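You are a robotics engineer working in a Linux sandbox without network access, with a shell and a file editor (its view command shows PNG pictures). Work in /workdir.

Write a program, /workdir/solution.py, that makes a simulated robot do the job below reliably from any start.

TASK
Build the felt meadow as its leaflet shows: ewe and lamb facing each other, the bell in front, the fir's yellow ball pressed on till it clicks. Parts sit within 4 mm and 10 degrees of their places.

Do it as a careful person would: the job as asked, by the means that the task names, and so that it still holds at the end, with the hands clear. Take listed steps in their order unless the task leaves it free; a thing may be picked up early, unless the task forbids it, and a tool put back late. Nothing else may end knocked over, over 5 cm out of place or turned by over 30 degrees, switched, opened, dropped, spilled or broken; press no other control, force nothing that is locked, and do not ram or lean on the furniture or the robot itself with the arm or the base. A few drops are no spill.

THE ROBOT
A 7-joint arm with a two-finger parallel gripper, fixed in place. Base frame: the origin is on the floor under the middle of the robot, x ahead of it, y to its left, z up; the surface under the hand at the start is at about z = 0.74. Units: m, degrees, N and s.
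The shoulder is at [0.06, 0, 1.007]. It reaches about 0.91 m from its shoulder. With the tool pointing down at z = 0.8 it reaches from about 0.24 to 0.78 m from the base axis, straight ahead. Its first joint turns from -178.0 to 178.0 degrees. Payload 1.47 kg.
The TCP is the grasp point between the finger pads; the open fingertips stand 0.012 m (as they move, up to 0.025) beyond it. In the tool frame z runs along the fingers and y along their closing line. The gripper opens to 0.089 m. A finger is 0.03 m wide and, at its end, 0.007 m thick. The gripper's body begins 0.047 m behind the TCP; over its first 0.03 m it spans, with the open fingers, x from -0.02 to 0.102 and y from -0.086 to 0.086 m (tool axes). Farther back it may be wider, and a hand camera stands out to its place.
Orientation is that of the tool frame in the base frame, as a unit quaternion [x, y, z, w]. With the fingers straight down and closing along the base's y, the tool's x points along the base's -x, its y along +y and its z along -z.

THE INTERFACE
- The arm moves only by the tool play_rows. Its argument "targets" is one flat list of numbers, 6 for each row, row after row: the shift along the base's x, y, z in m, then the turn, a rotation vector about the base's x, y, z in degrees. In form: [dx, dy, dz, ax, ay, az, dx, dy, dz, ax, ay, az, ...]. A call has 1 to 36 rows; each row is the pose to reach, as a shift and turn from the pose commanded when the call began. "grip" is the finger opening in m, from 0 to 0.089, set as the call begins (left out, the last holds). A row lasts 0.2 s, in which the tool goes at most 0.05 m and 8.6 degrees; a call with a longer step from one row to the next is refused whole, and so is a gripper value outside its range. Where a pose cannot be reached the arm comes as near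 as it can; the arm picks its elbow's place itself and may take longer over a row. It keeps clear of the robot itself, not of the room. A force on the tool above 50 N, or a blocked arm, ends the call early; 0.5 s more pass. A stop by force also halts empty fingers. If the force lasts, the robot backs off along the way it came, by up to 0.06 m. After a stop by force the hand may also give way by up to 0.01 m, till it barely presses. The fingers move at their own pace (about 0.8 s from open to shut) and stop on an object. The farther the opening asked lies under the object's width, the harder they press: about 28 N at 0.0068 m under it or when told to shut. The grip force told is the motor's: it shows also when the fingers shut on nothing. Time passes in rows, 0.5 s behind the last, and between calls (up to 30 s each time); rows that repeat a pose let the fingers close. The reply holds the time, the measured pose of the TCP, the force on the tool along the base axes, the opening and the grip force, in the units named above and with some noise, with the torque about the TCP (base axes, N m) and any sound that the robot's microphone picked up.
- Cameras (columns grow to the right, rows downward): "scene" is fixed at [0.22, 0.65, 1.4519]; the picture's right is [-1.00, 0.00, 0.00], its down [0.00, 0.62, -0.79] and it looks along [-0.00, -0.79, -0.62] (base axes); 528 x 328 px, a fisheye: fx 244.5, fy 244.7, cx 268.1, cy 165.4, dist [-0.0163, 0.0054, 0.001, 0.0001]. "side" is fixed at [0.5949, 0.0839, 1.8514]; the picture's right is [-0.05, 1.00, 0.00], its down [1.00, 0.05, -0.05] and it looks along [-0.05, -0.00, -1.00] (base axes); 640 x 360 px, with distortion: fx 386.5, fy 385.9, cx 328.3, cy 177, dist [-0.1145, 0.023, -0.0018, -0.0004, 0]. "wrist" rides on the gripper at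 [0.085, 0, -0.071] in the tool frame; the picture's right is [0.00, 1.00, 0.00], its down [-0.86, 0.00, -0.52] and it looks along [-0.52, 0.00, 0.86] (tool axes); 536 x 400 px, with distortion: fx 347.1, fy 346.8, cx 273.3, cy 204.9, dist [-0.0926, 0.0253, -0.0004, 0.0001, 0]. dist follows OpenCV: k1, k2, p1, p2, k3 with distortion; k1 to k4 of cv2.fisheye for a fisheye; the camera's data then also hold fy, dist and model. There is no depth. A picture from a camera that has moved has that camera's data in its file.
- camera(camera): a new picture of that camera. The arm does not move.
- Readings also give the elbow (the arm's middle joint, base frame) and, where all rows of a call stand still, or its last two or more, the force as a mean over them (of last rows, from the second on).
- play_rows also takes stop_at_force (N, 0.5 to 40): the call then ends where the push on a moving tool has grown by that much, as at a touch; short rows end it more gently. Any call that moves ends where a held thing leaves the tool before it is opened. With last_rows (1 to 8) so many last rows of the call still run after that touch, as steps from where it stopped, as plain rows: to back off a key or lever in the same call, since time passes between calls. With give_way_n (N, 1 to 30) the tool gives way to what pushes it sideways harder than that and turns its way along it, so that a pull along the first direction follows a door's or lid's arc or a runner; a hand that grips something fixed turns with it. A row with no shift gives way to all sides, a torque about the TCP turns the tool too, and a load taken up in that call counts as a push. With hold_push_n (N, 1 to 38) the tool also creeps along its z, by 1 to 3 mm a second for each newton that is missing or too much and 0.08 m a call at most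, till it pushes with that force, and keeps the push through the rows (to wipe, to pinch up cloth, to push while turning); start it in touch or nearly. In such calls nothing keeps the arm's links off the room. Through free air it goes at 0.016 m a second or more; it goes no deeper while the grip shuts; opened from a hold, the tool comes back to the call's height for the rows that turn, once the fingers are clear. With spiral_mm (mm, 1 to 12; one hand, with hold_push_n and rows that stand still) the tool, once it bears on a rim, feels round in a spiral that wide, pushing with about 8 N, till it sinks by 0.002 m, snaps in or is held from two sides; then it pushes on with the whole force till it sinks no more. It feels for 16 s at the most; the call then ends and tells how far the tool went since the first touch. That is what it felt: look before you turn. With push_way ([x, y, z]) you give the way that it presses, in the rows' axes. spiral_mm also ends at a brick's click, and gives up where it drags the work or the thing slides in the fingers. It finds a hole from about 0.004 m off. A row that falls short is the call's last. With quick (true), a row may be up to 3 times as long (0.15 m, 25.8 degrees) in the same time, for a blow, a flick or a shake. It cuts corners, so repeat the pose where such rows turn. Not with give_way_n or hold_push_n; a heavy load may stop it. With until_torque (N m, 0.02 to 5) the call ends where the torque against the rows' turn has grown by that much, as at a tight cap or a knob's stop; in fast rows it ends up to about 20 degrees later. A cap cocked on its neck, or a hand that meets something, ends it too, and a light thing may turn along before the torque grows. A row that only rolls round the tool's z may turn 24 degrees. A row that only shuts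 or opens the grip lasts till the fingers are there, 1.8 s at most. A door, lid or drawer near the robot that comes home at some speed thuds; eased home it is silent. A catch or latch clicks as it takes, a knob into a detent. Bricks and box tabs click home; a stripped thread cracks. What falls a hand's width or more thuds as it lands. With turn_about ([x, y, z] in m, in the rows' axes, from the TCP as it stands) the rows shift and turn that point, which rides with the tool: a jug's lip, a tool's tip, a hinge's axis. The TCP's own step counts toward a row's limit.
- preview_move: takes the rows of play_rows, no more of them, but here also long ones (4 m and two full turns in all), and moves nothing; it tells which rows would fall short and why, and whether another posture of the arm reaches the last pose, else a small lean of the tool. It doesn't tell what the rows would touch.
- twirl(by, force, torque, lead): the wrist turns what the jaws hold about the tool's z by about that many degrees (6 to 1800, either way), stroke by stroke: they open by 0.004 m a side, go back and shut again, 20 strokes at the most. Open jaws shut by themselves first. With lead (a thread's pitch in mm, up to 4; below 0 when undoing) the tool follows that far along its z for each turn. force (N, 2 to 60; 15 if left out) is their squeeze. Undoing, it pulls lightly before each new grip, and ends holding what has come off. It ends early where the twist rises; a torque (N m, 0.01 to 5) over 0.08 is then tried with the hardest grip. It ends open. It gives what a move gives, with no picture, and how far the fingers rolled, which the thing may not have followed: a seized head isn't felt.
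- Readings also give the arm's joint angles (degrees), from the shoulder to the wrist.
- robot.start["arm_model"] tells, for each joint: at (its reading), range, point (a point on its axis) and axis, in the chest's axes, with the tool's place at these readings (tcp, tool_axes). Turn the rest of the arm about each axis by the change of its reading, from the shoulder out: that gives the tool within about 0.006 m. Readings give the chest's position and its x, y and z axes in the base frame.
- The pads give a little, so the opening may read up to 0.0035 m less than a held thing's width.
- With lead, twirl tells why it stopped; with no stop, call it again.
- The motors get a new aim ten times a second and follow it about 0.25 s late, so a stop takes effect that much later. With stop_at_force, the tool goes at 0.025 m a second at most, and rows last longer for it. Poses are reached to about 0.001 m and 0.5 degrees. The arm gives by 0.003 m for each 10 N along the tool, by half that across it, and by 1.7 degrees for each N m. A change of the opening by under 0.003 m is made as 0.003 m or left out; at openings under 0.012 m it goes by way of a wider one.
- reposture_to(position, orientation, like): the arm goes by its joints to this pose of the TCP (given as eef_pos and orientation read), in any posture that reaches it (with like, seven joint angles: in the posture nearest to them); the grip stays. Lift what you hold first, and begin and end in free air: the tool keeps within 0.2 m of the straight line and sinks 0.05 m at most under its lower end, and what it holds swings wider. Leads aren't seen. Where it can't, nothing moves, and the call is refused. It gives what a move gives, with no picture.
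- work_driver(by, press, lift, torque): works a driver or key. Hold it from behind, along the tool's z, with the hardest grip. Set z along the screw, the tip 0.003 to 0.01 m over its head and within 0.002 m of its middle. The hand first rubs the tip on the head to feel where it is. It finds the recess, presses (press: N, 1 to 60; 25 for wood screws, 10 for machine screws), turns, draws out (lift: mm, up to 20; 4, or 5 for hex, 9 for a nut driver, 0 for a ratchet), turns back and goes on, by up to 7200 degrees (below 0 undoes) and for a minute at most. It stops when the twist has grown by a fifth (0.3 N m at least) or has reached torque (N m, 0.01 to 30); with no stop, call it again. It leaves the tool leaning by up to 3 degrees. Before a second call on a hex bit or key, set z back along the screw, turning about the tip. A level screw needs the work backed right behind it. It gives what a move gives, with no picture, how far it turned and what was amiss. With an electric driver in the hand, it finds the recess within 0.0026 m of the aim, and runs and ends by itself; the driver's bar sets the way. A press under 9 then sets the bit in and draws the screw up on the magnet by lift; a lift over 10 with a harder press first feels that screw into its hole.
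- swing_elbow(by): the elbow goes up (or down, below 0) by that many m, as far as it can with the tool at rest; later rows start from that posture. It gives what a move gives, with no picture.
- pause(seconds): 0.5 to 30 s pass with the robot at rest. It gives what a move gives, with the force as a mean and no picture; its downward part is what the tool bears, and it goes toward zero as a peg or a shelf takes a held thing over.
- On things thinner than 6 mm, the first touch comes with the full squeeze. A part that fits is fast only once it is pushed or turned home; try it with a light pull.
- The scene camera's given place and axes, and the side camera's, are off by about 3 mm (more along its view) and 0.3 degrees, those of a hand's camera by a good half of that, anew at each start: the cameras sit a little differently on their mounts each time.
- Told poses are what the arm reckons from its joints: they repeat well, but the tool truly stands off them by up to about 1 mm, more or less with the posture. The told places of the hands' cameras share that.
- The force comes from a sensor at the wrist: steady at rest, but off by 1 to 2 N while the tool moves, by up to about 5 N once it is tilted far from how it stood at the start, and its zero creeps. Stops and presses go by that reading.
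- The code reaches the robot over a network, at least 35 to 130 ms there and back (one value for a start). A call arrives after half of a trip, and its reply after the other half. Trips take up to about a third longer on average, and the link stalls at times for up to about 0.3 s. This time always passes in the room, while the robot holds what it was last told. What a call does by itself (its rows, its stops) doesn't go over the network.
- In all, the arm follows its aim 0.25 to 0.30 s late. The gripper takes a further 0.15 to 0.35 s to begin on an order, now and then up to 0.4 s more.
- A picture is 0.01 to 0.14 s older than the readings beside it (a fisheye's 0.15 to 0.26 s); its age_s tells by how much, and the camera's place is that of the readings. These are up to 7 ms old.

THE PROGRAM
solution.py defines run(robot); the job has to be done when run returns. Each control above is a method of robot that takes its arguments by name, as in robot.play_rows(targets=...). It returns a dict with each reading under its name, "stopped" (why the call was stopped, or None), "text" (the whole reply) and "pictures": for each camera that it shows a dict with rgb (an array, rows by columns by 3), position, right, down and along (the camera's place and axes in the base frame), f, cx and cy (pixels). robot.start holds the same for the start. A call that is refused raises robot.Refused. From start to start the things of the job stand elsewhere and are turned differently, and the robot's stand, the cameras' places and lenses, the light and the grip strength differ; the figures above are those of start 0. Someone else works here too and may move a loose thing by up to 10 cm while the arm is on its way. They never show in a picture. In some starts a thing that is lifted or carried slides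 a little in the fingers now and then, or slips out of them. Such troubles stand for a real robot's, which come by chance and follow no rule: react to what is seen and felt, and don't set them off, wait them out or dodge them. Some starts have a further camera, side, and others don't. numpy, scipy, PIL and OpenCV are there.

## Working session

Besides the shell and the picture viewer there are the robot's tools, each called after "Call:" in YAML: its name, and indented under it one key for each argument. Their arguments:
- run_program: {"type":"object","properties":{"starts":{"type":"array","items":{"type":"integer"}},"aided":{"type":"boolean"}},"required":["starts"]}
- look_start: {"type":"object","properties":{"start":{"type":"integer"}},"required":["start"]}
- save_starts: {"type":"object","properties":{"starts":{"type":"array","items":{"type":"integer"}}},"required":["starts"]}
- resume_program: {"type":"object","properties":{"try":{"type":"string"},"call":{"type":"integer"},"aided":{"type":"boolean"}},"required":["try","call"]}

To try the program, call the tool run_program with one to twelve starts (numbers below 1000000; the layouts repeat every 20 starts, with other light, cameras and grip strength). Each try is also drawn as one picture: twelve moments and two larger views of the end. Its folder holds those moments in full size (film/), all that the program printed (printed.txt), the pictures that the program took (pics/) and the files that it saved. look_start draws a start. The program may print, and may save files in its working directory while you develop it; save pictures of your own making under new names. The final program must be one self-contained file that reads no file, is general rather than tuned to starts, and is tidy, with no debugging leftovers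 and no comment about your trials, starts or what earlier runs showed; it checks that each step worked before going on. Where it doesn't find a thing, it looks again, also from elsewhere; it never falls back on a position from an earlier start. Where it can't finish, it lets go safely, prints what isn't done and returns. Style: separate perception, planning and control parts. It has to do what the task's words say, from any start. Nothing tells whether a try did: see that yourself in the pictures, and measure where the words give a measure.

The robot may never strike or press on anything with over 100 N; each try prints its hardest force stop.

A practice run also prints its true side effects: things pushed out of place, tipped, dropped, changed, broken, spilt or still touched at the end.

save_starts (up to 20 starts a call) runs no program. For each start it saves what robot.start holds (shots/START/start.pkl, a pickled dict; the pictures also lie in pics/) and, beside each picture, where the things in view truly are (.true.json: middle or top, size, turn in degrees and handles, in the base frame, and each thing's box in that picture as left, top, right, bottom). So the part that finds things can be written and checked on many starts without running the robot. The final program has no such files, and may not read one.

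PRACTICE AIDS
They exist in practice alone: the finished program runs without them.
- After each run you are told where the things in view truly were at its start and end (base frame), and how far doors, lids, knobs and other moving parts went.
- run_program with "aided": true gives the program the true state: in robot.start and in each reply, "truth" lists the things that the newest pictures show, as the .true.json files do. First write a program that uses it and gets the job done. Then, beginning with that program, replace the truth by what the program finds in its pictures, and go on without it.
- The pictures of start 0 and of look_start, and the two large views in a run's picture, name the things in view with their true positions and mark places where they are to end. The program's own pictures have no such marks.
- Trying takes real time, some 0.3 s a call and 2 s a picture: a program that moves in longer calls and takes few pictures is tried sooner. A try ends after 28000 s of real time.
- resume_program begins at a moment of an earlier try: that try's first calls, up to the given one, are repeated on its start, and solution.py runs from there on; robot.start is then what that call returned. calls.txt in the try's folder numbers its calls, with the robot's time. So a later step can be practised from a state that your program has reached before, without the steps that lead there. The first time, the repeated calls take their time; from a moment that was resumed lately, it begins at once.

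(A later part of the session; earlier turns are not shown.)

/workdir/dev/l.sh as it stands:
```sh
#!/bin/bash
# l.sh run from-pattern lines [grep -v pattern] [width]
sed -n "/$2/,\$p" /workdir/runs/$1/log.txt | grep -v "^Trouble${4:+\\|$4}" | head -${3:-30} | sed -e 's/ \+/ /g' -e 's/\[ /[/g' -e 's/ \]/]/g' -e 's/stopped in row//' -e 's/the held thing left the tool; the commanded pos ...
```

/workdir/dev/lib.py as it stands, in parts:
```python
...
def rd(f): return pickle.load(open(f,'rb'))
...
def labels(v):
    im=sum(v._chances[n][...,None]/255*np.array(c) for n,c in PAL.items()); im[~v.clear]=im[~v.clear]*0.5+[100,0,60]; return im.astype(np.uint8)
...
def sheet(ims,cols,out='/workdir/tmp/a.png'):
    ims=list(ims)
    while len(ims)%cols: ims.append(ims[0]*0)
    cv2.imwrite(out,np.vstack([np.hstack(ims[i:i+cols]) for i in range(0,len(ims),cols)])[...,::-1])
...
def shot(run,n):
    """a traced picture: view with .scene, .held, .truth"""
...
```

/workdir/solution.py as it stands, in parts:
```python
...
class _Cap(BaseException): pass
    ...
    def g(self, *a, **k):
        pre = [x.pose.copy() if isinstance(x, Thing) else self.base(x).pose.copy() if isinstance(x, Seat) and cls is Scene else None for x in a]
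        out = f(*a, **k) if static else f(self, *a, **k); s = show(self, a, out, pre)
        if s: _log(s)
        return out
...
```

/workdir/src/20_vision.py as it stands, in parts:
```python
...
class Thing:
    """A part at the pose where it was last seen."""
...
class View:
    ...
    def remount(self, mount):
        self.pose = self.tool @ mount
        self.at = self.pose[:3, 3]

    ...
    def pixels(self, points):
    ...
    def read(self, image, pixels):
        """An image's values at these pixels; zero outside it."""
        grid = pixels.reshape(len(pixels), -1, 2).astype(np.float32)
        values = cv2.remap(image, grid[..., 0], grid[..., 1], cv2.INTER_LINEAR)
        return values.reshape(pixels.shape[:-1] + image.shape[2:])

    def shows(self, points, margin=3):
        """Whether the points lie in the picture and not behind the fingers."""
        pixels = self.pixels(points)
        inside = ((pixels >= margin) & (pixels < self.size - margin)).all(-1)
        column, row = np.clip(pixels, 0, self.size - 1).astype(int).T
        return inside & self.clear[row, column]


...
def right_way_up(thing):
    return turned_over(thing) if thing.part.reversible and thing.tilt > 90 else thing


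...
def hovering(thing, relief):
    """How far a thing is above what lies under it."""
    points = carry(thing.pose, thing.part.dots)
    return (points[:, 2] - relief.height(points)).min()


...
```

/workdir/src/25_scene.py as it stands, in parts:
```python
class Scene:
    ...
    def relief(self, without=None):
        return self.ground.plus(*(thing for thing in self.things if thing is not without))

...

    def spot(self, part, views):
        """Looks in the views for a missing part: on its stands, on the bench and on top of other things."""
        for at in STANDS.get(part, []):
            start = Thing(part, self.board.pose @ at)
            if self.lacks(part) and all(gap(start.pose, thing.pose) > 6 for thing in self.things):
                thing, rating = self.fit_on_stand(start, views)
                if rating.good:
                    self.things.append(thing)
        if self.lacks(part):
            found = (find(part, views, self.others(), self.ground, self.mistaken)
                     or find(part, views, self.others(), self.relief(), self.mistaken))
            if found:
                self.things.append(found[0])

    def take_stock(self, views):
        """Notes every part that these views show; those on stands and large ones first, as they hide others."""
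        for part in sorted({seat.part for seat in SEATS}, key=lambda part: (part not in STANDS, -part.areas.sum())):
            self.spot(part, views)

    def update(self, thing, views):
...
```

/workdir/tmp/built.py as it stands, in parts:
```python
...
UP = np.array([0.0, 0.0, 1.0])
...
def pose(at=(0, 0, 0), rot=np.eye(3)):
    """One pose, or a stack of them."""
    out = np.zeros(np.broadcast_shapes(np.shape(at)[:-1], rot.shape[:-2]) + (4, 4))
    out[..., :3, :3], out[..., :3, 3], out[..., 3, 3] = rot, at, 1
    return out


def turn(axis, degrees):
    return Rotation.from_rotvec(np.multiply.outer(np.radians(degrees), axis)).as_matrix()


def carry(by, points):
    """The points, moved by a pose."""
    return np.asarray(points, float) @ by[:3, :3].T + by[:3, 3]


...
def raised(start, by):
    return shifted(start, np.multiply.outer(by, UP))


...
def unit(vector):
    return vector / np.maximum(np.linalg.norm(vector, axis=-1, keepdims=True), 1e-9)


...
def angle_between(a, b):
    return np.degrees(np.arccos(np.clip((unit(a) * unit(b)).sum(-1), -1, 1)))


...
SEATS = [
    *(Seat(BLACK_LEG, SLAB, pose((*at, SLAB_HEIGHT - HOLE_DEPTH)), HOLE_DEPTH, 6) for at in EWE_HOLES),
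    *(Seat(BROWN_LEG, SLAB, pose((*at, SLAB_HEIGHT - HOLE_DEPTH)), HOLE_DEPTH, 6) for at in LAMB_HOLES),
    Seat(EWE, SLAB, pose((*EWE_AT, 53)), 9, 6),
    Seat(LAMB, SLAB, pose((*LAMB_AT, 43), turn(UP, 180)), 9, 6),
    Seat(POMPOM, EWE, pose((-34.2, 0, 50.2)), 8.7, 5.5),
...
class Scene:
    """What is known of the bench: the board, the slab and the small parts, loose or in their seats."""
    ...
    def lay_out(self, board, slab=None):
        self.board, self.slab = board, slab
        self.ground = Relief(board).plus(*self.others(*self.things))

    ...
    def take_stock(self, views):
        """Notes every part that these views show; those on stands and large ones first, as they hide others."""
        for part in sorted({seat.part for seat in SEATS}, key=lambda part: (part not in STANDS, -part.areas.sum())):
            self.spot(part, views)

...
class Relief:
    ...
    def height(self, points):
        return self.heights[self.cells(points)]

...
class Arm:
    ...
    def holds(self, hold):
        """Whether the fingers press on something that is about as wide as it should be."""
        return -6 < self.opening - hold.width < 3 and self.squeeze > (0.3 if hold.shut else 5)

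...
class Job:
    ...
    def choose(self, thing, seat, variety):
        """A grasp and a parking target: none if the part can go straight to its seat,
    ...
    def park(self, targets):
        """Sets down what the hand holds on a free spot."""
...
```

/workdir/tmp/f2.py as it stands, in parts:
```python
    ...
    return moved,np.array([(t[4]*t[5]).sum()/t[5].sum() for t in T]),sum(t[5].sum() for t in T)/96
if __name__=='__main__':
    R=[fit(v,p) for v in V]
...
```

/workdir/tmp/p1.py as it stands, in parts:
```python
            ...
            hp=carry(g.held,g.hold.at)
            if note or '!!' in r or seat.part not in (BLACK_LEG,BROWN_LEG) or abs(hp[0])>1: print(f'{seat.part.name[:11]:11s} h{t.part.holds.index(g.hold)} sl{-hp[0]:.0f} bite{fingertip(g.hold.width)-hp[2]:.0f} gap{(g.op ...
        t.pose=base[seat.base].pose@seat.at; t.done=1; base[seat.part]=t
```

```bash
cd /workdir && cat > tmp/f10.py <<'E'
exec(open('/workdir/dev/lib.py').read())
from multiprocessing import Pool
def one(run):
    ns=[n for n in range(1,14) if 'survey' in rd(f'/workdir/runs/{run}/v{n:03d}.pkl')['where']]
    s0=shot(run,ns[-1]+1).scene; V=[shot(run,n) for n in ns]
    for v in V: v.remount(s0.mount)
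    sc=Scene(); sc.lay_out(s0.board,s0.slab); out=[]; f0=globals()['find']
    def f(part,views,others,relief,m):
        r=f0(part,views,others,relief,m)
        if r: out.append((round(float(r[1].score),2),round(float(r[1].seen),2),part.name[:8],round(float(hovering(r[0],relief)),1),run[-3:]))
        return r
    globals()['find']=f; sc.take_stock(V); globals()['find']=f0
    return out
with Pool(4) as p: R=sum(p.map(one,[f.split('/')[-1] for f in sorted(glob.glob('/workdir/runs/038_*')+glob.glob('/workdir/runs/033_*'))]),[])
print(sorted(R)[:14]); print(sorted(R,key=lambda r:-abs(r[3]))[:8])
run='038_start104'; P=np.array([571,-115,775.]); ims=[]
for n in range(1,12):
    v=shot(run,n)
    if v.shows(P[None],-30)[0]:
        m=v.pixels(P[None])[0]; sz=200; sc=1.2; M=np.array([[-sc,0,sz/2+m[0]*sc],[0,-sc,sz/2+m[1]*sc]])
        ims+= [cv2.warpAffine(im,M,(sz,sz),flags=cv2.INTER_CUBIC) for im in (v.rgb,labels(v))]; print(n,v.r['where'][-4:])
sheet(ims,8)
E
python tmp/f10.py;  dev/l.sh 038_start104 "update lamb's body" 5
```

```text
[(0.38, 0.36, "lamb's b", 32.0, '104'), (0.58, 0.97, "lamb's b", -0.2, '116'), (0.63, 1.0, "lamb's h", 0.1, '106'), (0.68, 0.96, "lamb's b", -0.0, '117'), (0.7, 1.0, "lamb's h", 0.1, '100'), (0.71, 0.99, "ewe's he", -0.0, '102'), (0.73, 0.94, "ewe's bo", 0.1, '111'), (0.73, 0.98, "ewe's bo", 0.0, '114'), (0.74, 0.96, "ewe's bo", -0.1, '105'), (0.74, 0.96, "lamb's b", -0.1, '100'), (0.74, 0.96, "lamb's b", 0.0, '111'), (0.74, 1.0, 'smallest', 0.0, '110'), (0.75, 0.96, "lamb's b", 0.0, '121'), (0.75, 0.97, "ewe's bo", 0.1, '108')]
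[(0.38, 0.36, "lamb's b", 32.0, '104'), (0.86, 1.0, 'smallest', 4.1, '111'), (0.58, 0.97, "lamb's b", -0.2, '116'), (0.85, 1.0, 'large ti', 0.2, '116'), (0.88, 0.97, "ewe's he", -0.2, '104'), (0.89, 1.0, 'small ti', -0.2, '105'), (0.81, 1.0, 'small ti', -0.2, '106'), (0.77, 0.97, "ewe's bo", 0.1, '100')]
1 ['run', 'build', 'persist', 'find_board']
2 ['survey', 'scan', 'look_at', 'look']
[364s c235] v43 update lambs body True d[-1. 0.3 0.] tilt0 m0.95/0.93/0.69 
[370s c238] v44 update lambs body True d[0.4 -0.1 0.2] tilt0 m0.95/0.93/0.68 m0.95/0.98/0.62 
[385s c247] TAKE lambs body h0 at[0. 0. 12.8] ang[-78.3 -0. -0.] w40.0 gf27.6
[388s c249] v45 held d[0.3 -0.1 -0.6] r[0.2 -0.5 0.] m0.83/0.97/0.56 
[388s c249] v45 base d[1.5 -0.7 0.] r[0. -0. -0.] m0.38/0.95/0.59
```

View /workdir/tmp/a.png

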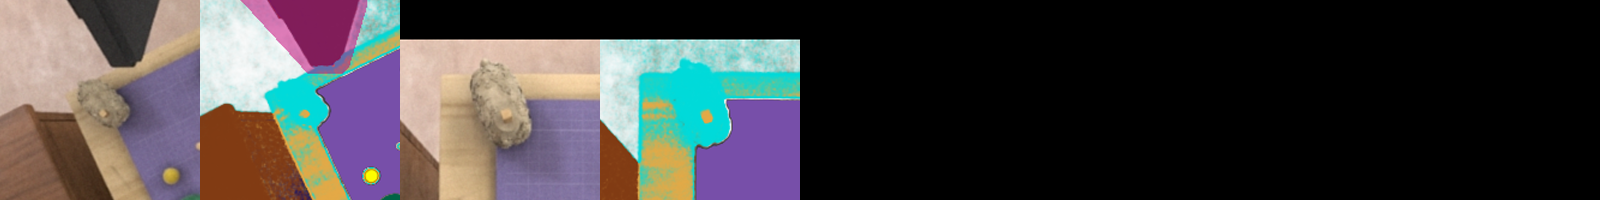

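```bash
cd /workdir && python - <<'E'
p='src/25_scene.py'; s=open(p).read()
s=s.replace("def spot(self, part, views):","def spot(self, part, views, least=0.0):")
s=s.replace("            if found:\n                self.things.append(found[0])","            if found and found[1].score > least:\n                self.things.append(found[0])")
s=s.replace("            self.spot(part, views)\n","            self.spot(part, views, 0.5)\n")
open(p,'w').write(s)
E
cat > dev/drops.py <<'E'
exec(open('/workdir/dev/lib.py').read())
from multiprocessing import Pool
import re,collections
RUNS=['038_start121','038_start133','038_start102','038_start104','038_start107','038_start109','038_start112','038_start115']
def rest(part,rng):
    P=part.corners-part.middle; n=unit(rng.normal(size=3)); h=lambda n:(-(P@n.T)).max(0)
    for w in np.repeat([.12,.06,.03,.01],25):
        c=unit(n+rng.normal(0,w,(30,3))*.5); k=h(c).argmin()
        if h(c[k:k+1])[0]<h(n[None])[0]: n=c[k]
    ax=unit(np.cross(n,UP)+1e-9); return turn(UP,rng.uniform(0,360))@turn(ax,angle_between(n,UP))
class A: pass
def case(k,idx):
    rng=np.random.default_rng(k); run=RUNS[k%len(RUNS)]; seat=SEATS[idx]; part=seat.part
    for n in range(10,120):
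        r=rd(f'/workdir/runs/{run}/v{n:03d}.pkl')
        if r['held'] and r['held'][0]==part.name and len(r['seated'])==idx: break
    sc=shot(run,n).scene; R=rest(part,rng); rel=sc.relief()
    for _ in range(200):
        xy=carry(sc.board.pose,(rng.uniform(-330,330),rng.uniform(-150,140),0)); t=Thing(part,pose(xy-R@part.middle,R)); pts=carry(t.pose,part.dots)
        H=rel.height(pts)
        if np.ptp(H)<1: break
    t.pose=raised(t.pose,H.max()-carry(t.pose,part.corners)[:,2].min()); t=right_way_up(t); sc.things.append(t)
    j=Job.__new__(Job); j.scene=sc; j.arm=A(); j.arm.state=np.zeros(6); return j,t,seat
def one(a):
    k,idx=a; j,t,seat=case(k,idx); t0=time.process_time(); g,park=j.choose(t,seat,0)
    res='NONE' if g is None else 'direct' if park is None else f"p{angle_between(park.goals[0][:3,2],UP):.0f}"
    return idx,int(round(t.tilt/15)*15),res+('' if g is None else f"h{t.part.holds.index(g.hold)}"),time.process_time()-t0
if __name__=='__main__':
    N=int(sys.argv[1])
    for idx in map(int,sys.argv[2:]):
        with Pool(4) as p: R=p.map(one,[(k,idx) for k in range(N)])
        C=collections.defaultdict(collections.Counter)
        for r in R: C[r[1]][r[2]]+=1
        print(SEATS[idx].part.name,f"{max(r[3] for r in R):.0f}s",'; '.join(f"t{t}: "+' '.join(f"{a}x{b}" for a,b in c.most_common()) for t,c in sorted(C.items())),flush=True)
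E
export OMP_NUM_THREADS=1; nproc; time python dev/drops.py 24 2 6 8 9 11 12 13 14 15 18 10 19
```

```text
1
black leg 6s t90: NONEx20 directh0x3 p30h0x1
brown leg 6s t90: NONEx24
ewe's body 3s t0: directh0x3; t90: NONEx21
lamb's body 3s t0: directh0x3; t90: NONEx21
collar 3s t0: directh0x16 NONEx5; t90: NONEx2 p15h0x1
ewe's head 4s t0: directh2x1 directh0x1; t45: p0h1x5 NONEx3 p15h1x1; t90: NONEx2; t180: p90h0x9 p90h1x1 p120h0x1
lamb's head 4s t0: directh0x3 directh2x1; t45: p0h1x3 p15h1x2 NONEx2; t75: NONEx2; t180: p90h0x8 p90h1x3
trunk 4s t90: NONEx20 directh0x4
largest tier 1s t0: directh0x9; t180: p90h0x13 p120h0x2
smallest tier 1s t0: directh0x6; t120: p60h0x7 p30h0x5 p90h0x3; t180: p90h0x3
tail pompom 4s t0: directh0x5; t180: p90h0x13 p120h0x5 NONEx1
yellow ball 5s t0: directh0x5; t180: p90h0x16 NONEx3
real	4m45.396s
user	8m41.198s
sys	0m25.273s
```

```bash
cd /workdir && ls && wc -l src/* && cat mk.sh && cat src/00_head.py src/10_parts.py
```

```text
data
dev
mk.sh
pics
runs
shots
solution.py
src
start0
tmp
    77 src/00_head.py
   291 src/10_parts.py
   562 src/20_vision.py
   141 src/25_scene.py
   390 src/30_plan.py
   152 src/40_arm.py
   436 src/50_job.py
  2049 total
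#!/bin/bash
# mk.sh final | mk.sh [seat list] [cap]
cd /workdir; if [ "$1" = final ]; then cat src/*.py > solution.py; else cat src/*.py dev/trace.py > solution.py; [ -n "$1" ] && sed -i "s/^_ONLY = None/_ONLY = $1/" solution.py; [ -n "$2" ] && sed -i "s/^_CAP = 1600/_CAP = $2/" solution.py; fi; python -c "exec(open('solution.py').read())" && wc -l solution.py
"""Builds the felt meadow: ewe, lamb and fir on the green slab.

Lengths are in mm and angles in degrees; a pose is a 4 x 4 matrix in the robot's base frame.
The file has five sections: the parts, perception, planning, control and the job itself.
"""
from contextlib import suppress
from dataclasses import dataclass, field
from functools import lru_cache
from itertools import product

import cv2
import numpy as np
from scipy import ndimage
from scipy.spatial import ConvexHull
from scipy.spatial.transform import Rotation

UP = np.array([0.0, 0.0, 1.0])


class Trouble(Exception):
    """A step did not go as planned; the job looks again and goes on from what it sees."""


def pose(at=(0, 0, 0), rot=np.eye(3)):
    """One pose, or a stack of them."""
    out = np.zeros(np.broadcast_shapes(np.shape(at)[:-1], rot.shape[:-2]) + (4, 4))
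    out[..., :3, :3], out[..., :3, 3], out[..., 3, 3] = rot, at, 1
    return out


def turn(axis, degrees):
    return Rotation.from_rotvec(np.multiply.outer(np.radians(degrees), axis)).as_matrix()


def carry(by, points):
    """The points, moved by a pose."""
    return np.asarray(points, float) @ by[:3, :3].T + by[:3, 3]


def shifted(start, by):
    return pose(start[..., :3, 3] + by, start[..., :3, :3])


def raised(start, by):
    return shifted(start, np.multiply.outer(by, UP))


def inverse(of):
    return np.linalg.inv(of)


def unit(vector):
    return vector / np.maximum(np.linalg.norm(vector, axis=-1, keepdims=True), 1e-9)


def wrap(degrees):
    return (degrees + 180) % 360 - 180


def heading(vector):
    return np.degrees(np.arctan2(vector[..., 1], vector[..., 0]))


def angle_between(a, b):
    return np.degrees(np.arccos(np.clip((unit(a) * unit(b)).sum(-1), -1, 1)))


def gap(a, b):
    """The distance between two poses' origins."""
    return float(np.linalg.norm(a[:3, 3] - b[:3, 3]))


def swing(a, b):
    """The turn from one pose to another, as a rotation vector."""
    return Rotation.from_matrix(b[..., :3, :3] @ np.swapaxes(a[..., :3, :3], -1, -2)).as_rotvec(degrees=True)


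# ---------------------------------------------------------------------------------------------
# The parts: what they look like, where they may be held and where the leaflet puts them.
# A part's origin is the middle of its underside; z is up and x is the way an animal faces.
# ---------------------------------------------------------------------------------------------

TABLE_TOP, MAT_TOP, SLAB_HEIGHT = 740.0, 749.0, 23.0
HOLE_DEPTH = 13.0


def oval(size, at, power=(2.0, 2.0), taper=0.0, steps=16):
    """Points on a superellipsoid, cut off flat at the part's underside."""
    u, v = np.meshgrid(np.linspace(-np.pi / 2, np.pi / 2, steps // 2 + 1),
                       np.linspace(0, 2 * np.pi, steps, endpoint=False))
    ray = np.stack([np.sin(u), np.cos(u) * np.cos(v), np.cos(u) * np.sin(v)], -1).reshape(-1, 3)
    along, around = power
    girth = (abs(ray[:, 1:]) ** around).sum(1) ** (along / around)
    points = ray * (abs(ray[:, :1]) ** along + girth[:, None]) ** (-1 / along)
    points[:, 1] *= 1 - taper * points[:, 0]
    return np.maximum(points * size + at, [-np.inf, -np.inf, 0])


def lathe(profile, at=(0, 0), steps=32):
    """Points on a round body from its (radius, height) profile."""
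    angle = np.linspace(0, 2 * np.pi, steps, endpoint=False)
    return np.vstack([np.c_[at[0] + r * np.cos(angle), at[1] + r * np.sin(angle), np.full(steps, z)]
                      for r, z in profile])


def square(profile, at=(0, 0)):
    """Points on a square post from its (half width, height) profile."""
    return np.array([[at[0] + i * w, at[1] + j * w, z] for w, z in profile for i in (-1, 1) for j in (-1, 1)])


def box(xs, ys, zs):
    return np.array(list(product(xs, ys, zs)), float)


class Piece:
    """A convex piece of a part. One that faces a way is a flat mark on the part, such as a hole."""

    def __init__(self, points, colours, faces=None, weight=1.0):
        self.colours, self.weight = tuple(colours.split()), weight
        self.faces = None if faces is None else np.array(faces, float)
        if faces is not None:
            points = np.vstack([points, points - 0.1 * self.faces])
        self.hull = ConvexHull(points)
        self.corners = points[self.hull.vertices]
        self.planes = np.unique(self.hull.equations.round(6), axis=0)
        self.middle = (points.min(0) + points.max(0)) / 2
        self.radius = np.linalg.norm(points - self.middle, axis=1).max()

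    def entry(self, start, way, grown=0.0):
        """How far along its way each ray enters the piece; infinite where it misses."""
        start, way = np.broadcast_arrays(start, way)
        out = np.full(len(way), np.inf)
        near = np.linalg.norm(np.cross(self.middle - start, way), axis=1) < self.radius + 2 * grown
        slope = way[near] @ self.planes[:, :3].T + 1e-12
        reach = (grown - self.planes[:, 3] - start[near] @ self.planes[:, :3].T) / slope
        first, last = np.where(slope < 0, reach, -np.inf).max(1), np.where(slope > 0, reach, np.inf).min(1)
        out[near] = np.where(first < last, first, np.inf)
        return out

    def covers(self, points):
        return (points @ self.planes[:, :3].T + self.planes[:, 3]).max(1) < (0.0 if self.faces is None else 0.5)

    def dots(self, count):
        """Points spread over the surface, their normals, and the area that each stands for."""
        triangles = self.hull.points[self.hull.simplices]
        areas = np.linalg.norm(np.cross(*(triangles[:, 1:] - triangles[:, :1]).transpose(1, 0, 2)), axis=1) / 2
        order = np.lexsort((heading(triangles.mean(1)), (triangles.mean(1)[:, 2] / 3).round()))
        chosen = order[np.searchsorted(np.cumsum(areas[order]), (np.arange(count) + 0.5) / count * areas.sum())]
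        mix = np.random.default_rng(0).dirichlet([1, 1, 1], count)
        return (np.einsum("nk,nkd->nd", mix, triangles[chosen]), self.hull.equations[chosen, :3],
                np.full(count, areas.sum() / count))


@dataclass(eq=False)
class Hold:
    """A way to grip a part: where the pads meet it and how wide it is there."""
    at: tuple
    width: float
    bites: tuple                # how far the fingertips may reach past that place, best first
    ways: tuple = ()            # headings of the closing line in the part; any, if none is given
    rolls: tuple = (0,)         # how far the closing line may slope
    shut: float = 0.0           # how far to close on a soft part: a firm grip would squash it and its hole


@dataclass(eq=False)
class Part:
    name: str
    pieces: list
    holds: list = field(default_factory=list)
    round: bool = False
    reversible: bool = False    # the same when turned over
    paint: object = None        # gives the colours of a point on the first piece, where they vary

    def __post_init__(self):
        self.corners = np.vstack([piece.corners for piece in self.pieces])
        self.middle = self.pieces[0].middle
        self.radius = np.linalg.norm(self.corners - self.middle, axis=1).max()
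        self.height = self.corners[:, 2].max()
        self.colours = self.pieces[0].colours
        dots, self.palette = [], []
        for piece in self.pieces:
            points, normals, areas = piece.dots(360 if piece is self.pieces[0] else 50)
            bare = np.ones(len(points), bool) if piece.faces is None else normals @ piece.faces > 0.9
            for other in self.pieces:
                if other is not piece and piece.faces is None:
                    bare &= ~other.covers(points)
            for point, normal, area in zip(points[bare], normals[bare], areas[bare]):
                painted = self.paint and piece is self.pieces[0]
                colours = tuple(self.paint(point).split()) if painted else piece.colours
                if colours not in self.palette:
                    self.palette.append(colours)
                dots.append([*point, *normal, area * piece.weight, self.palette.index(colours)])
        dots = np.array(dots, np.float32)
        self.dots, self.normals, self.areas, self.shades = dots[:, :3], dots[:, 3:6], dots[:, 6], dots[:, 7].astype(int)


def four(half_x, half_y, at=(0, 0)):
    return [(at[0] + i * half_x, at[1] + j * half_y) for i in (-1, 1) for j in (-1, 1)]


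def hole(radius, z, at=(0, 0), faces=1, weight=2.0):
    return Piece(lathe([(radius, z)], at, 24), "shade dark", (0, 0, faces), weight)


def socket(z, at=(0, 0), faces=1):
    return Piece(square([(4.1, z)], at), "shade dark brown wood", (0, 0, faces), 2.0)


def leg(name, colour, radius, length, width, bite):
    profile = [(radius - 1.8, 0), (radius, 1.8), (radius, length - 1.8), (radius - 1.8, length)]
    return Part(name, [Piece(lathe(profile, steps=20), colour)],
                [Hold((0, 0, length - 7), width, (bite, 7, 4))], round=True, reversible=True)


def neck(x, seat, top, half):
    return Piece(square([(half, seat), (half, top - 0.8), (half - 0.8, top)], (x, 0)), "wood", weight=4.0)


def head(name, size, power, taper, level, ear, eye, colour, curls, width):
    pieces = [Piece(oval(size, (0, 0, level), power, taper, 28), f"{colour} {curls}"), socket(0, (-8.8, 0), -1)]
    for side in (-1, 1):
        pieces.append(Piece(oval((4.6, 8.5, 2.5), np.multiply(ear, (1, side, 1))), colour, weight=1.5))
        pieces.append(Piece(oval((1.6, 1.6, 1.6), np.multiply(eye, (1, side, 1)), steps=10), "white", weight=3.0))

    def paint(point):
        if point[2] > 1.75 * level and -14 < point[0] < -4:
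            return curls
        return f"{colour} {curls}" if point[2] > 1.4 * level and point[0] < 4 else colour

    cheeks = Hold((-1, 0, level), width, (9, 5), (90, -90))
    ends = Hold((0, 0, level), 2 * size[0], (8, 5), (0, 180))
    brow = Hold((3, 0, level + 2), width - 0.7, (7, 4), (90, -90))
    ears = Hold((ear[0], 0, ear[2]), 2 * (ear[1] + 8.7), (7,), (90, -90))
    return Part(name, pieces, [cheeks, ends, brow, ears], paint=paint)


def tier(name, rim, top, width):
    profile = [(rim - 1.2, 0), (rim, 1.5), (rim - 0.4, 7), (top, 20)]
    return Part(name, [Piece(lathe(profile, steps=40), "fir"), hole(4.1, 20), hole(4.1, 0, faces=-1)],
                [Hold((0, 0, 5.5), width, (4, 2.5))], round=True)


def ball(name, colour, radius, level, flat, bore, shut):
    """A felt ball, which is flat round the hole that it stands on."""
    arc = np.radians(np.linspace(-32, 90, 12))
    profile = [(flat, 0), *zip(radius * np.cos(arc), level + radius * np.sin(arc))]
    return Part(name, [Piece(lathe(profile), colour), hole(bore, 0, faces=-1)],
                [Hold((0, 0, level), 2 * radius, (level - 1.5, 3.5, 1.5), shut=shut)], round=True)


EWE_AT, LAMB_AT, FIR_AT = (-90, 20), (35, -40), (112, 35)
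EWE_HOLES, LAMB_HOLES = four(23, 13.5, EWE_AT), four(17.48, 10.26, LAMB_AT)
SLAB_HOLES = np.array(EWE_HOLES + LAMB_HOLES + [FIR_AT])
SLAB = Part("slab", [Piece(np.vstack([lathe([(22, 22.5), (22, SLAB_HEIGHT)], at, 16) for at in four(135, 55)]), "grass", weight=0.3),
                     Piece(box((-160, 160), (-80, 80), (0, 22)), "grass wood brown", weight=0)]
            + [hole(radius, SLAB_HEIGHT, at) for radius, at in zip([5.5] * 4 + [4.6] * 4 + [5.0], SLAB_HOLES)])
BLACK_LEG = leg("black leg", "dark", 5.25, 52, 10.8, 11)
BROWN_LEG = leg("brown leg", "brown", 4.4, 42, 9.2, 8)
EWE = Part("ewe's body",
           [Piece(oval((46.4, 28, 27.1), (0, 0, 25.4), (3.18, 3.17), steps=32), "white"), neck(27, 52.6, 71.5, 3.76),
            Piece(lathe([(2.55, 49.3), (2.55, 58.1), (1.8, 58.9)], (-34.2, 0), 12), "wood", weight=4.0),
            Piece(lathe([(10.1, 43), (10.1, 52.6)], (27, 0), 16), "white")]
           + [hole(5.8, 0, at, -1) for at in four(23, 13.5)],
           [Hold((0, 0, 25.4), 52.4, (13, 8), (90, -90), (0, 6, -6))])
LAMB = Part("lamb's body",
            [Piece(oval((35.7, 21.3, 20.3), (0, 0, 19.7), (3.04, 3.31), steps=32), "beige"), neck(20.5, 39.9, 51.7, 3.6),
             Piece(oval((5.5, 4.5, 7.8), (-35.5, 0, 26.6)), "beige", weight=2.0),
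             Piece(lathe([(10.6, 31), (10.6, 39.9)], (20.5, 0), 16), "beige")]
            + [hole(4.9, 0, at, -1) for at in four(17.48, 10.26)],
            [Hold((0, 0, 19.7), 40.0, (11, 7), (90, -90), (0, 6, -6))])
EWE_HEAD = head("ewe's head", (21.9, 13.0, 14.9), (2.53, 2.64), 0.11, 13.2, (-12, 18.5, 19.4), (6.15, 11.0, 18.7),
                "dark", "white", 26.8)
LAMB_HEAD = head("lamb's head", (19.0, 11.4, 13.65), (2.49, 2.45), 0.12, 11.8, (-12, 16.6, 17), (6, 9.9, 17),
                 "brown", "beige", 22.8)
COLLAR = Part("collar", [Piece(lathe([(12.6, 0), (13.8, 1.4), (13.8, 6.6), (12.6, 8)]), "red"), socket(8), socket(0, faces=-1),
                         Piece(oval((3.3, 3.3, 3.3), (17.7, 0, 4)), "yellow cloth wood", weight=4.0)],
              [Hold((0, 0, 5), 24.0, (4.5, 3), (90, -90))], reversible=True)
POMPOM = ball("tail pompom", "white", 9.1, 6.3, 5.0, 2.8, 15.1)
BALL = ball("yellow ball", "yellow cloth", 11.0, 7.8, 6.5, 4.2, 20.25)
BALLS = (POMPOM, BALL)
TIERS = [tier("largest tier", 29.35, 14.8, 57.2), tier("large tier", 24.85, 13.1, 48.4),
         tier("small tier", 20.35, 11.1, 38.8), tier("smallest tier", 15.75, 8.9, 30.4)]
TRUNK = Part("trunk", [Piece(lathe([(2.4, 0), (4.04, 1.65), (4.04, 125.35), (2.4, 127)], steps=16), "wood"),
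                       Piece(lathe([(8.7, 14.4), (8.7, 34.6)], steps=20), "brown")],
             [Hold((0, 0, 105), 8.0, (18, 8, 4))], round=True)

# The purple board on which the kit is laid out, with its racks for the legs and two stands.
BOARD = Part("board", [Piece(box((-360, 360), (-170, 170), (0, 9)), "mat"),
                       Piece(box((-175, -15), (-124, -96), (9, 23)), "wood"),
                       Piece(box((15, 175), (-124, -96), (9, 23)), "wood"),
                       Piece(box((216, 244), (-54, -26), (9, 26)), "wood"),
                       Piece(lathe([(9, 9), (9, 16)], (-225, 25)), "wood", weight=0)])
STANDS = {BLACK_LEG: [pose((x, -110, 13)) for x in (-161, -117, -73, -29)],
          BROWN_LEG: [pose((x, -110, 13)) for x in (29, 73, 117, 161)],
          TRUNK: [pose((230, -40, 13))],
          COLLAR: [pose((-225, 25, 16), turn(UP, 10))]}
CRADLE = (-73, -110, 21)        # the underside of a ball that lies on a hole of the rack


@dataclass(eq=False)
class Seat:
    """A place that the leaflet gives to a part."""
    part: Part
    base: Part
    at: np.ndarray              # the part's pose on its base
    depth: float                # how far it sinks after it first meets the base
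    enough: float               # how far in it must be before it may be let go
    mouth: tuple = (0, 0, 0)    # the point of the part that meets the base


SEATS = [
    *(Seat(BLACK_LEG, SLAB, pose((*at, SLAB_HEIGHT - HOLE_DEPTH)), HOLE_DEPTH, 6) for at in EWE_HOLES),
    *(Seat(BROWN_LEG, SLAB, pose((*at, SLAB_HEIGHT - HOLE_DEPTH)), HOLE_DEPTH, 6) for at in LAMB_HOLES),
    Seat(EWE, SLAB, pose((*EWE_AT, 53)), 9, 6),
    Seat(LAMB, SLAB, pose((*LAMB_AT, 43), turn(UP, 180)), 9, 6),
    Seat(POMPOM, EWE, pose((-34.2, 0, 50.2)), 8.7, 5.5),
    Seat(COLLAR, EWE, pose((27, 0, 52.6)), 18.9, 10),
    Seat(EWE_HEAD, EWE, pose((35.8, 0, 60.6)), 10.9, 7, (-8.8, 0, 0)),
    Seat(LAMB_HEAD, LAMB, pose((29.3, 0, 39.9)), 11.8, 7, (-8.8, 0, 0)),
    Seat(TRUNK, SLAB, pose((*FIR_AT, SLAB_HEIGHT - HOLE_DEPTH)), HOLE_DEPTH, 9),
    *(Seat(part, TRUNK, pose((0, 0, z)), 127 - z, 10) for part, z in zip(TIERS, (36.5, 56.5, 76.5, 96.5))),
    Seat(BALL, TRUNK, pose((0, 0, 116.6)), 10.4, 6),
]

# The hand, in the tool frame.
CAMERA_AT = np.array([85.0, 0.0, -70.7])
CAMERA_DIP = 58.85
CAMERA = pose(CAMERA_AT, turn([0, 1.0, 0], CAMERA_DIP - 90) @ turn(UP, 90))
WIDEST = 88.0
PAD = 15.5                      # half the width of a finger


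def fingertip(opening):
    """How far the fingertips stand beyond the TCP; they swing forward as they close."""
    return np.sqrt(55.0 ** 2 - (opening / 2 - 8.935) ** 2) - 30.04


def fingers(opening):
    """The corner points of each finger's end, its root and its link to the palm."""
    y, z = opening / 2, fingertip(opening)
    end = np.vstack([box((-12, 12), (y, y + 7), (z,)), box((-PAD, PAD), (y, y + 7.5), (z - 2,)),
                     box((-PAD, PAD), (y, y + 15), (z - 38,))])
    root = np.vstack([box((-PAD, PAD), (y, y + 15), (z - 38,)), box((-17, 17), (y + 4, y + 29), (z - 58,))])
    link = np.vstack([box((-19, 19), (y + 4, y + 41.5), (z - 58, z - 70)), box((-19, 19), (14, 66), (-85,))])
    return [points * (1, side, 1) for side in (-1, 1) for points in (end, root, link)]


def finger_edges(opening):
    """The straight edges of a fingertip that the camera sees against the bench."""
    edges = [((-14, 0, -22), (-14, 0, -5)), ((-10, 0, -1.65), (10, 0, -1.65)),
             ((13.6, 3.2, 0.25), (13.6, 6, 0.25)), ((15, 7.7, -4), (15, 7.7, -14))]
    return np.add(edges, (0, opening / 2, fingertip(opening)))


# The rest of the hand: palm, knuckles, camera, cable box, body and wrist.
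HAND = [box((-20, 20), (-45, 45), (-47, -85)), box((-25, 25), (-66, 66), (-75, -130)),
        box((20, 108), (-24, 24), (-58, -100)), box((-62, -40), (-30, 30), (-88, -130)),
        lathe([(42, -77), (42, -190)], steps=12), lathe([(50, -190), (50, -350)], steps=12)]


def furniture(x, y):
    """The heights of what stands round the board, in its frame: leaflet, laundry, cabinet and wall."""
    leaflet = np.where(abs(x) < 260, np.clip((y - 194) / 0.6, 0, 290), 0)
    laundry = np.clip(1.2 * (-418 - x), 0, 95)
    walls = (x > 405) & (y > 140) | (x > 472) & (y > -80) | (y > 390)
    return TABLE_TOP + np.maximum(leaflet, laundry) + 2000 * walls
```

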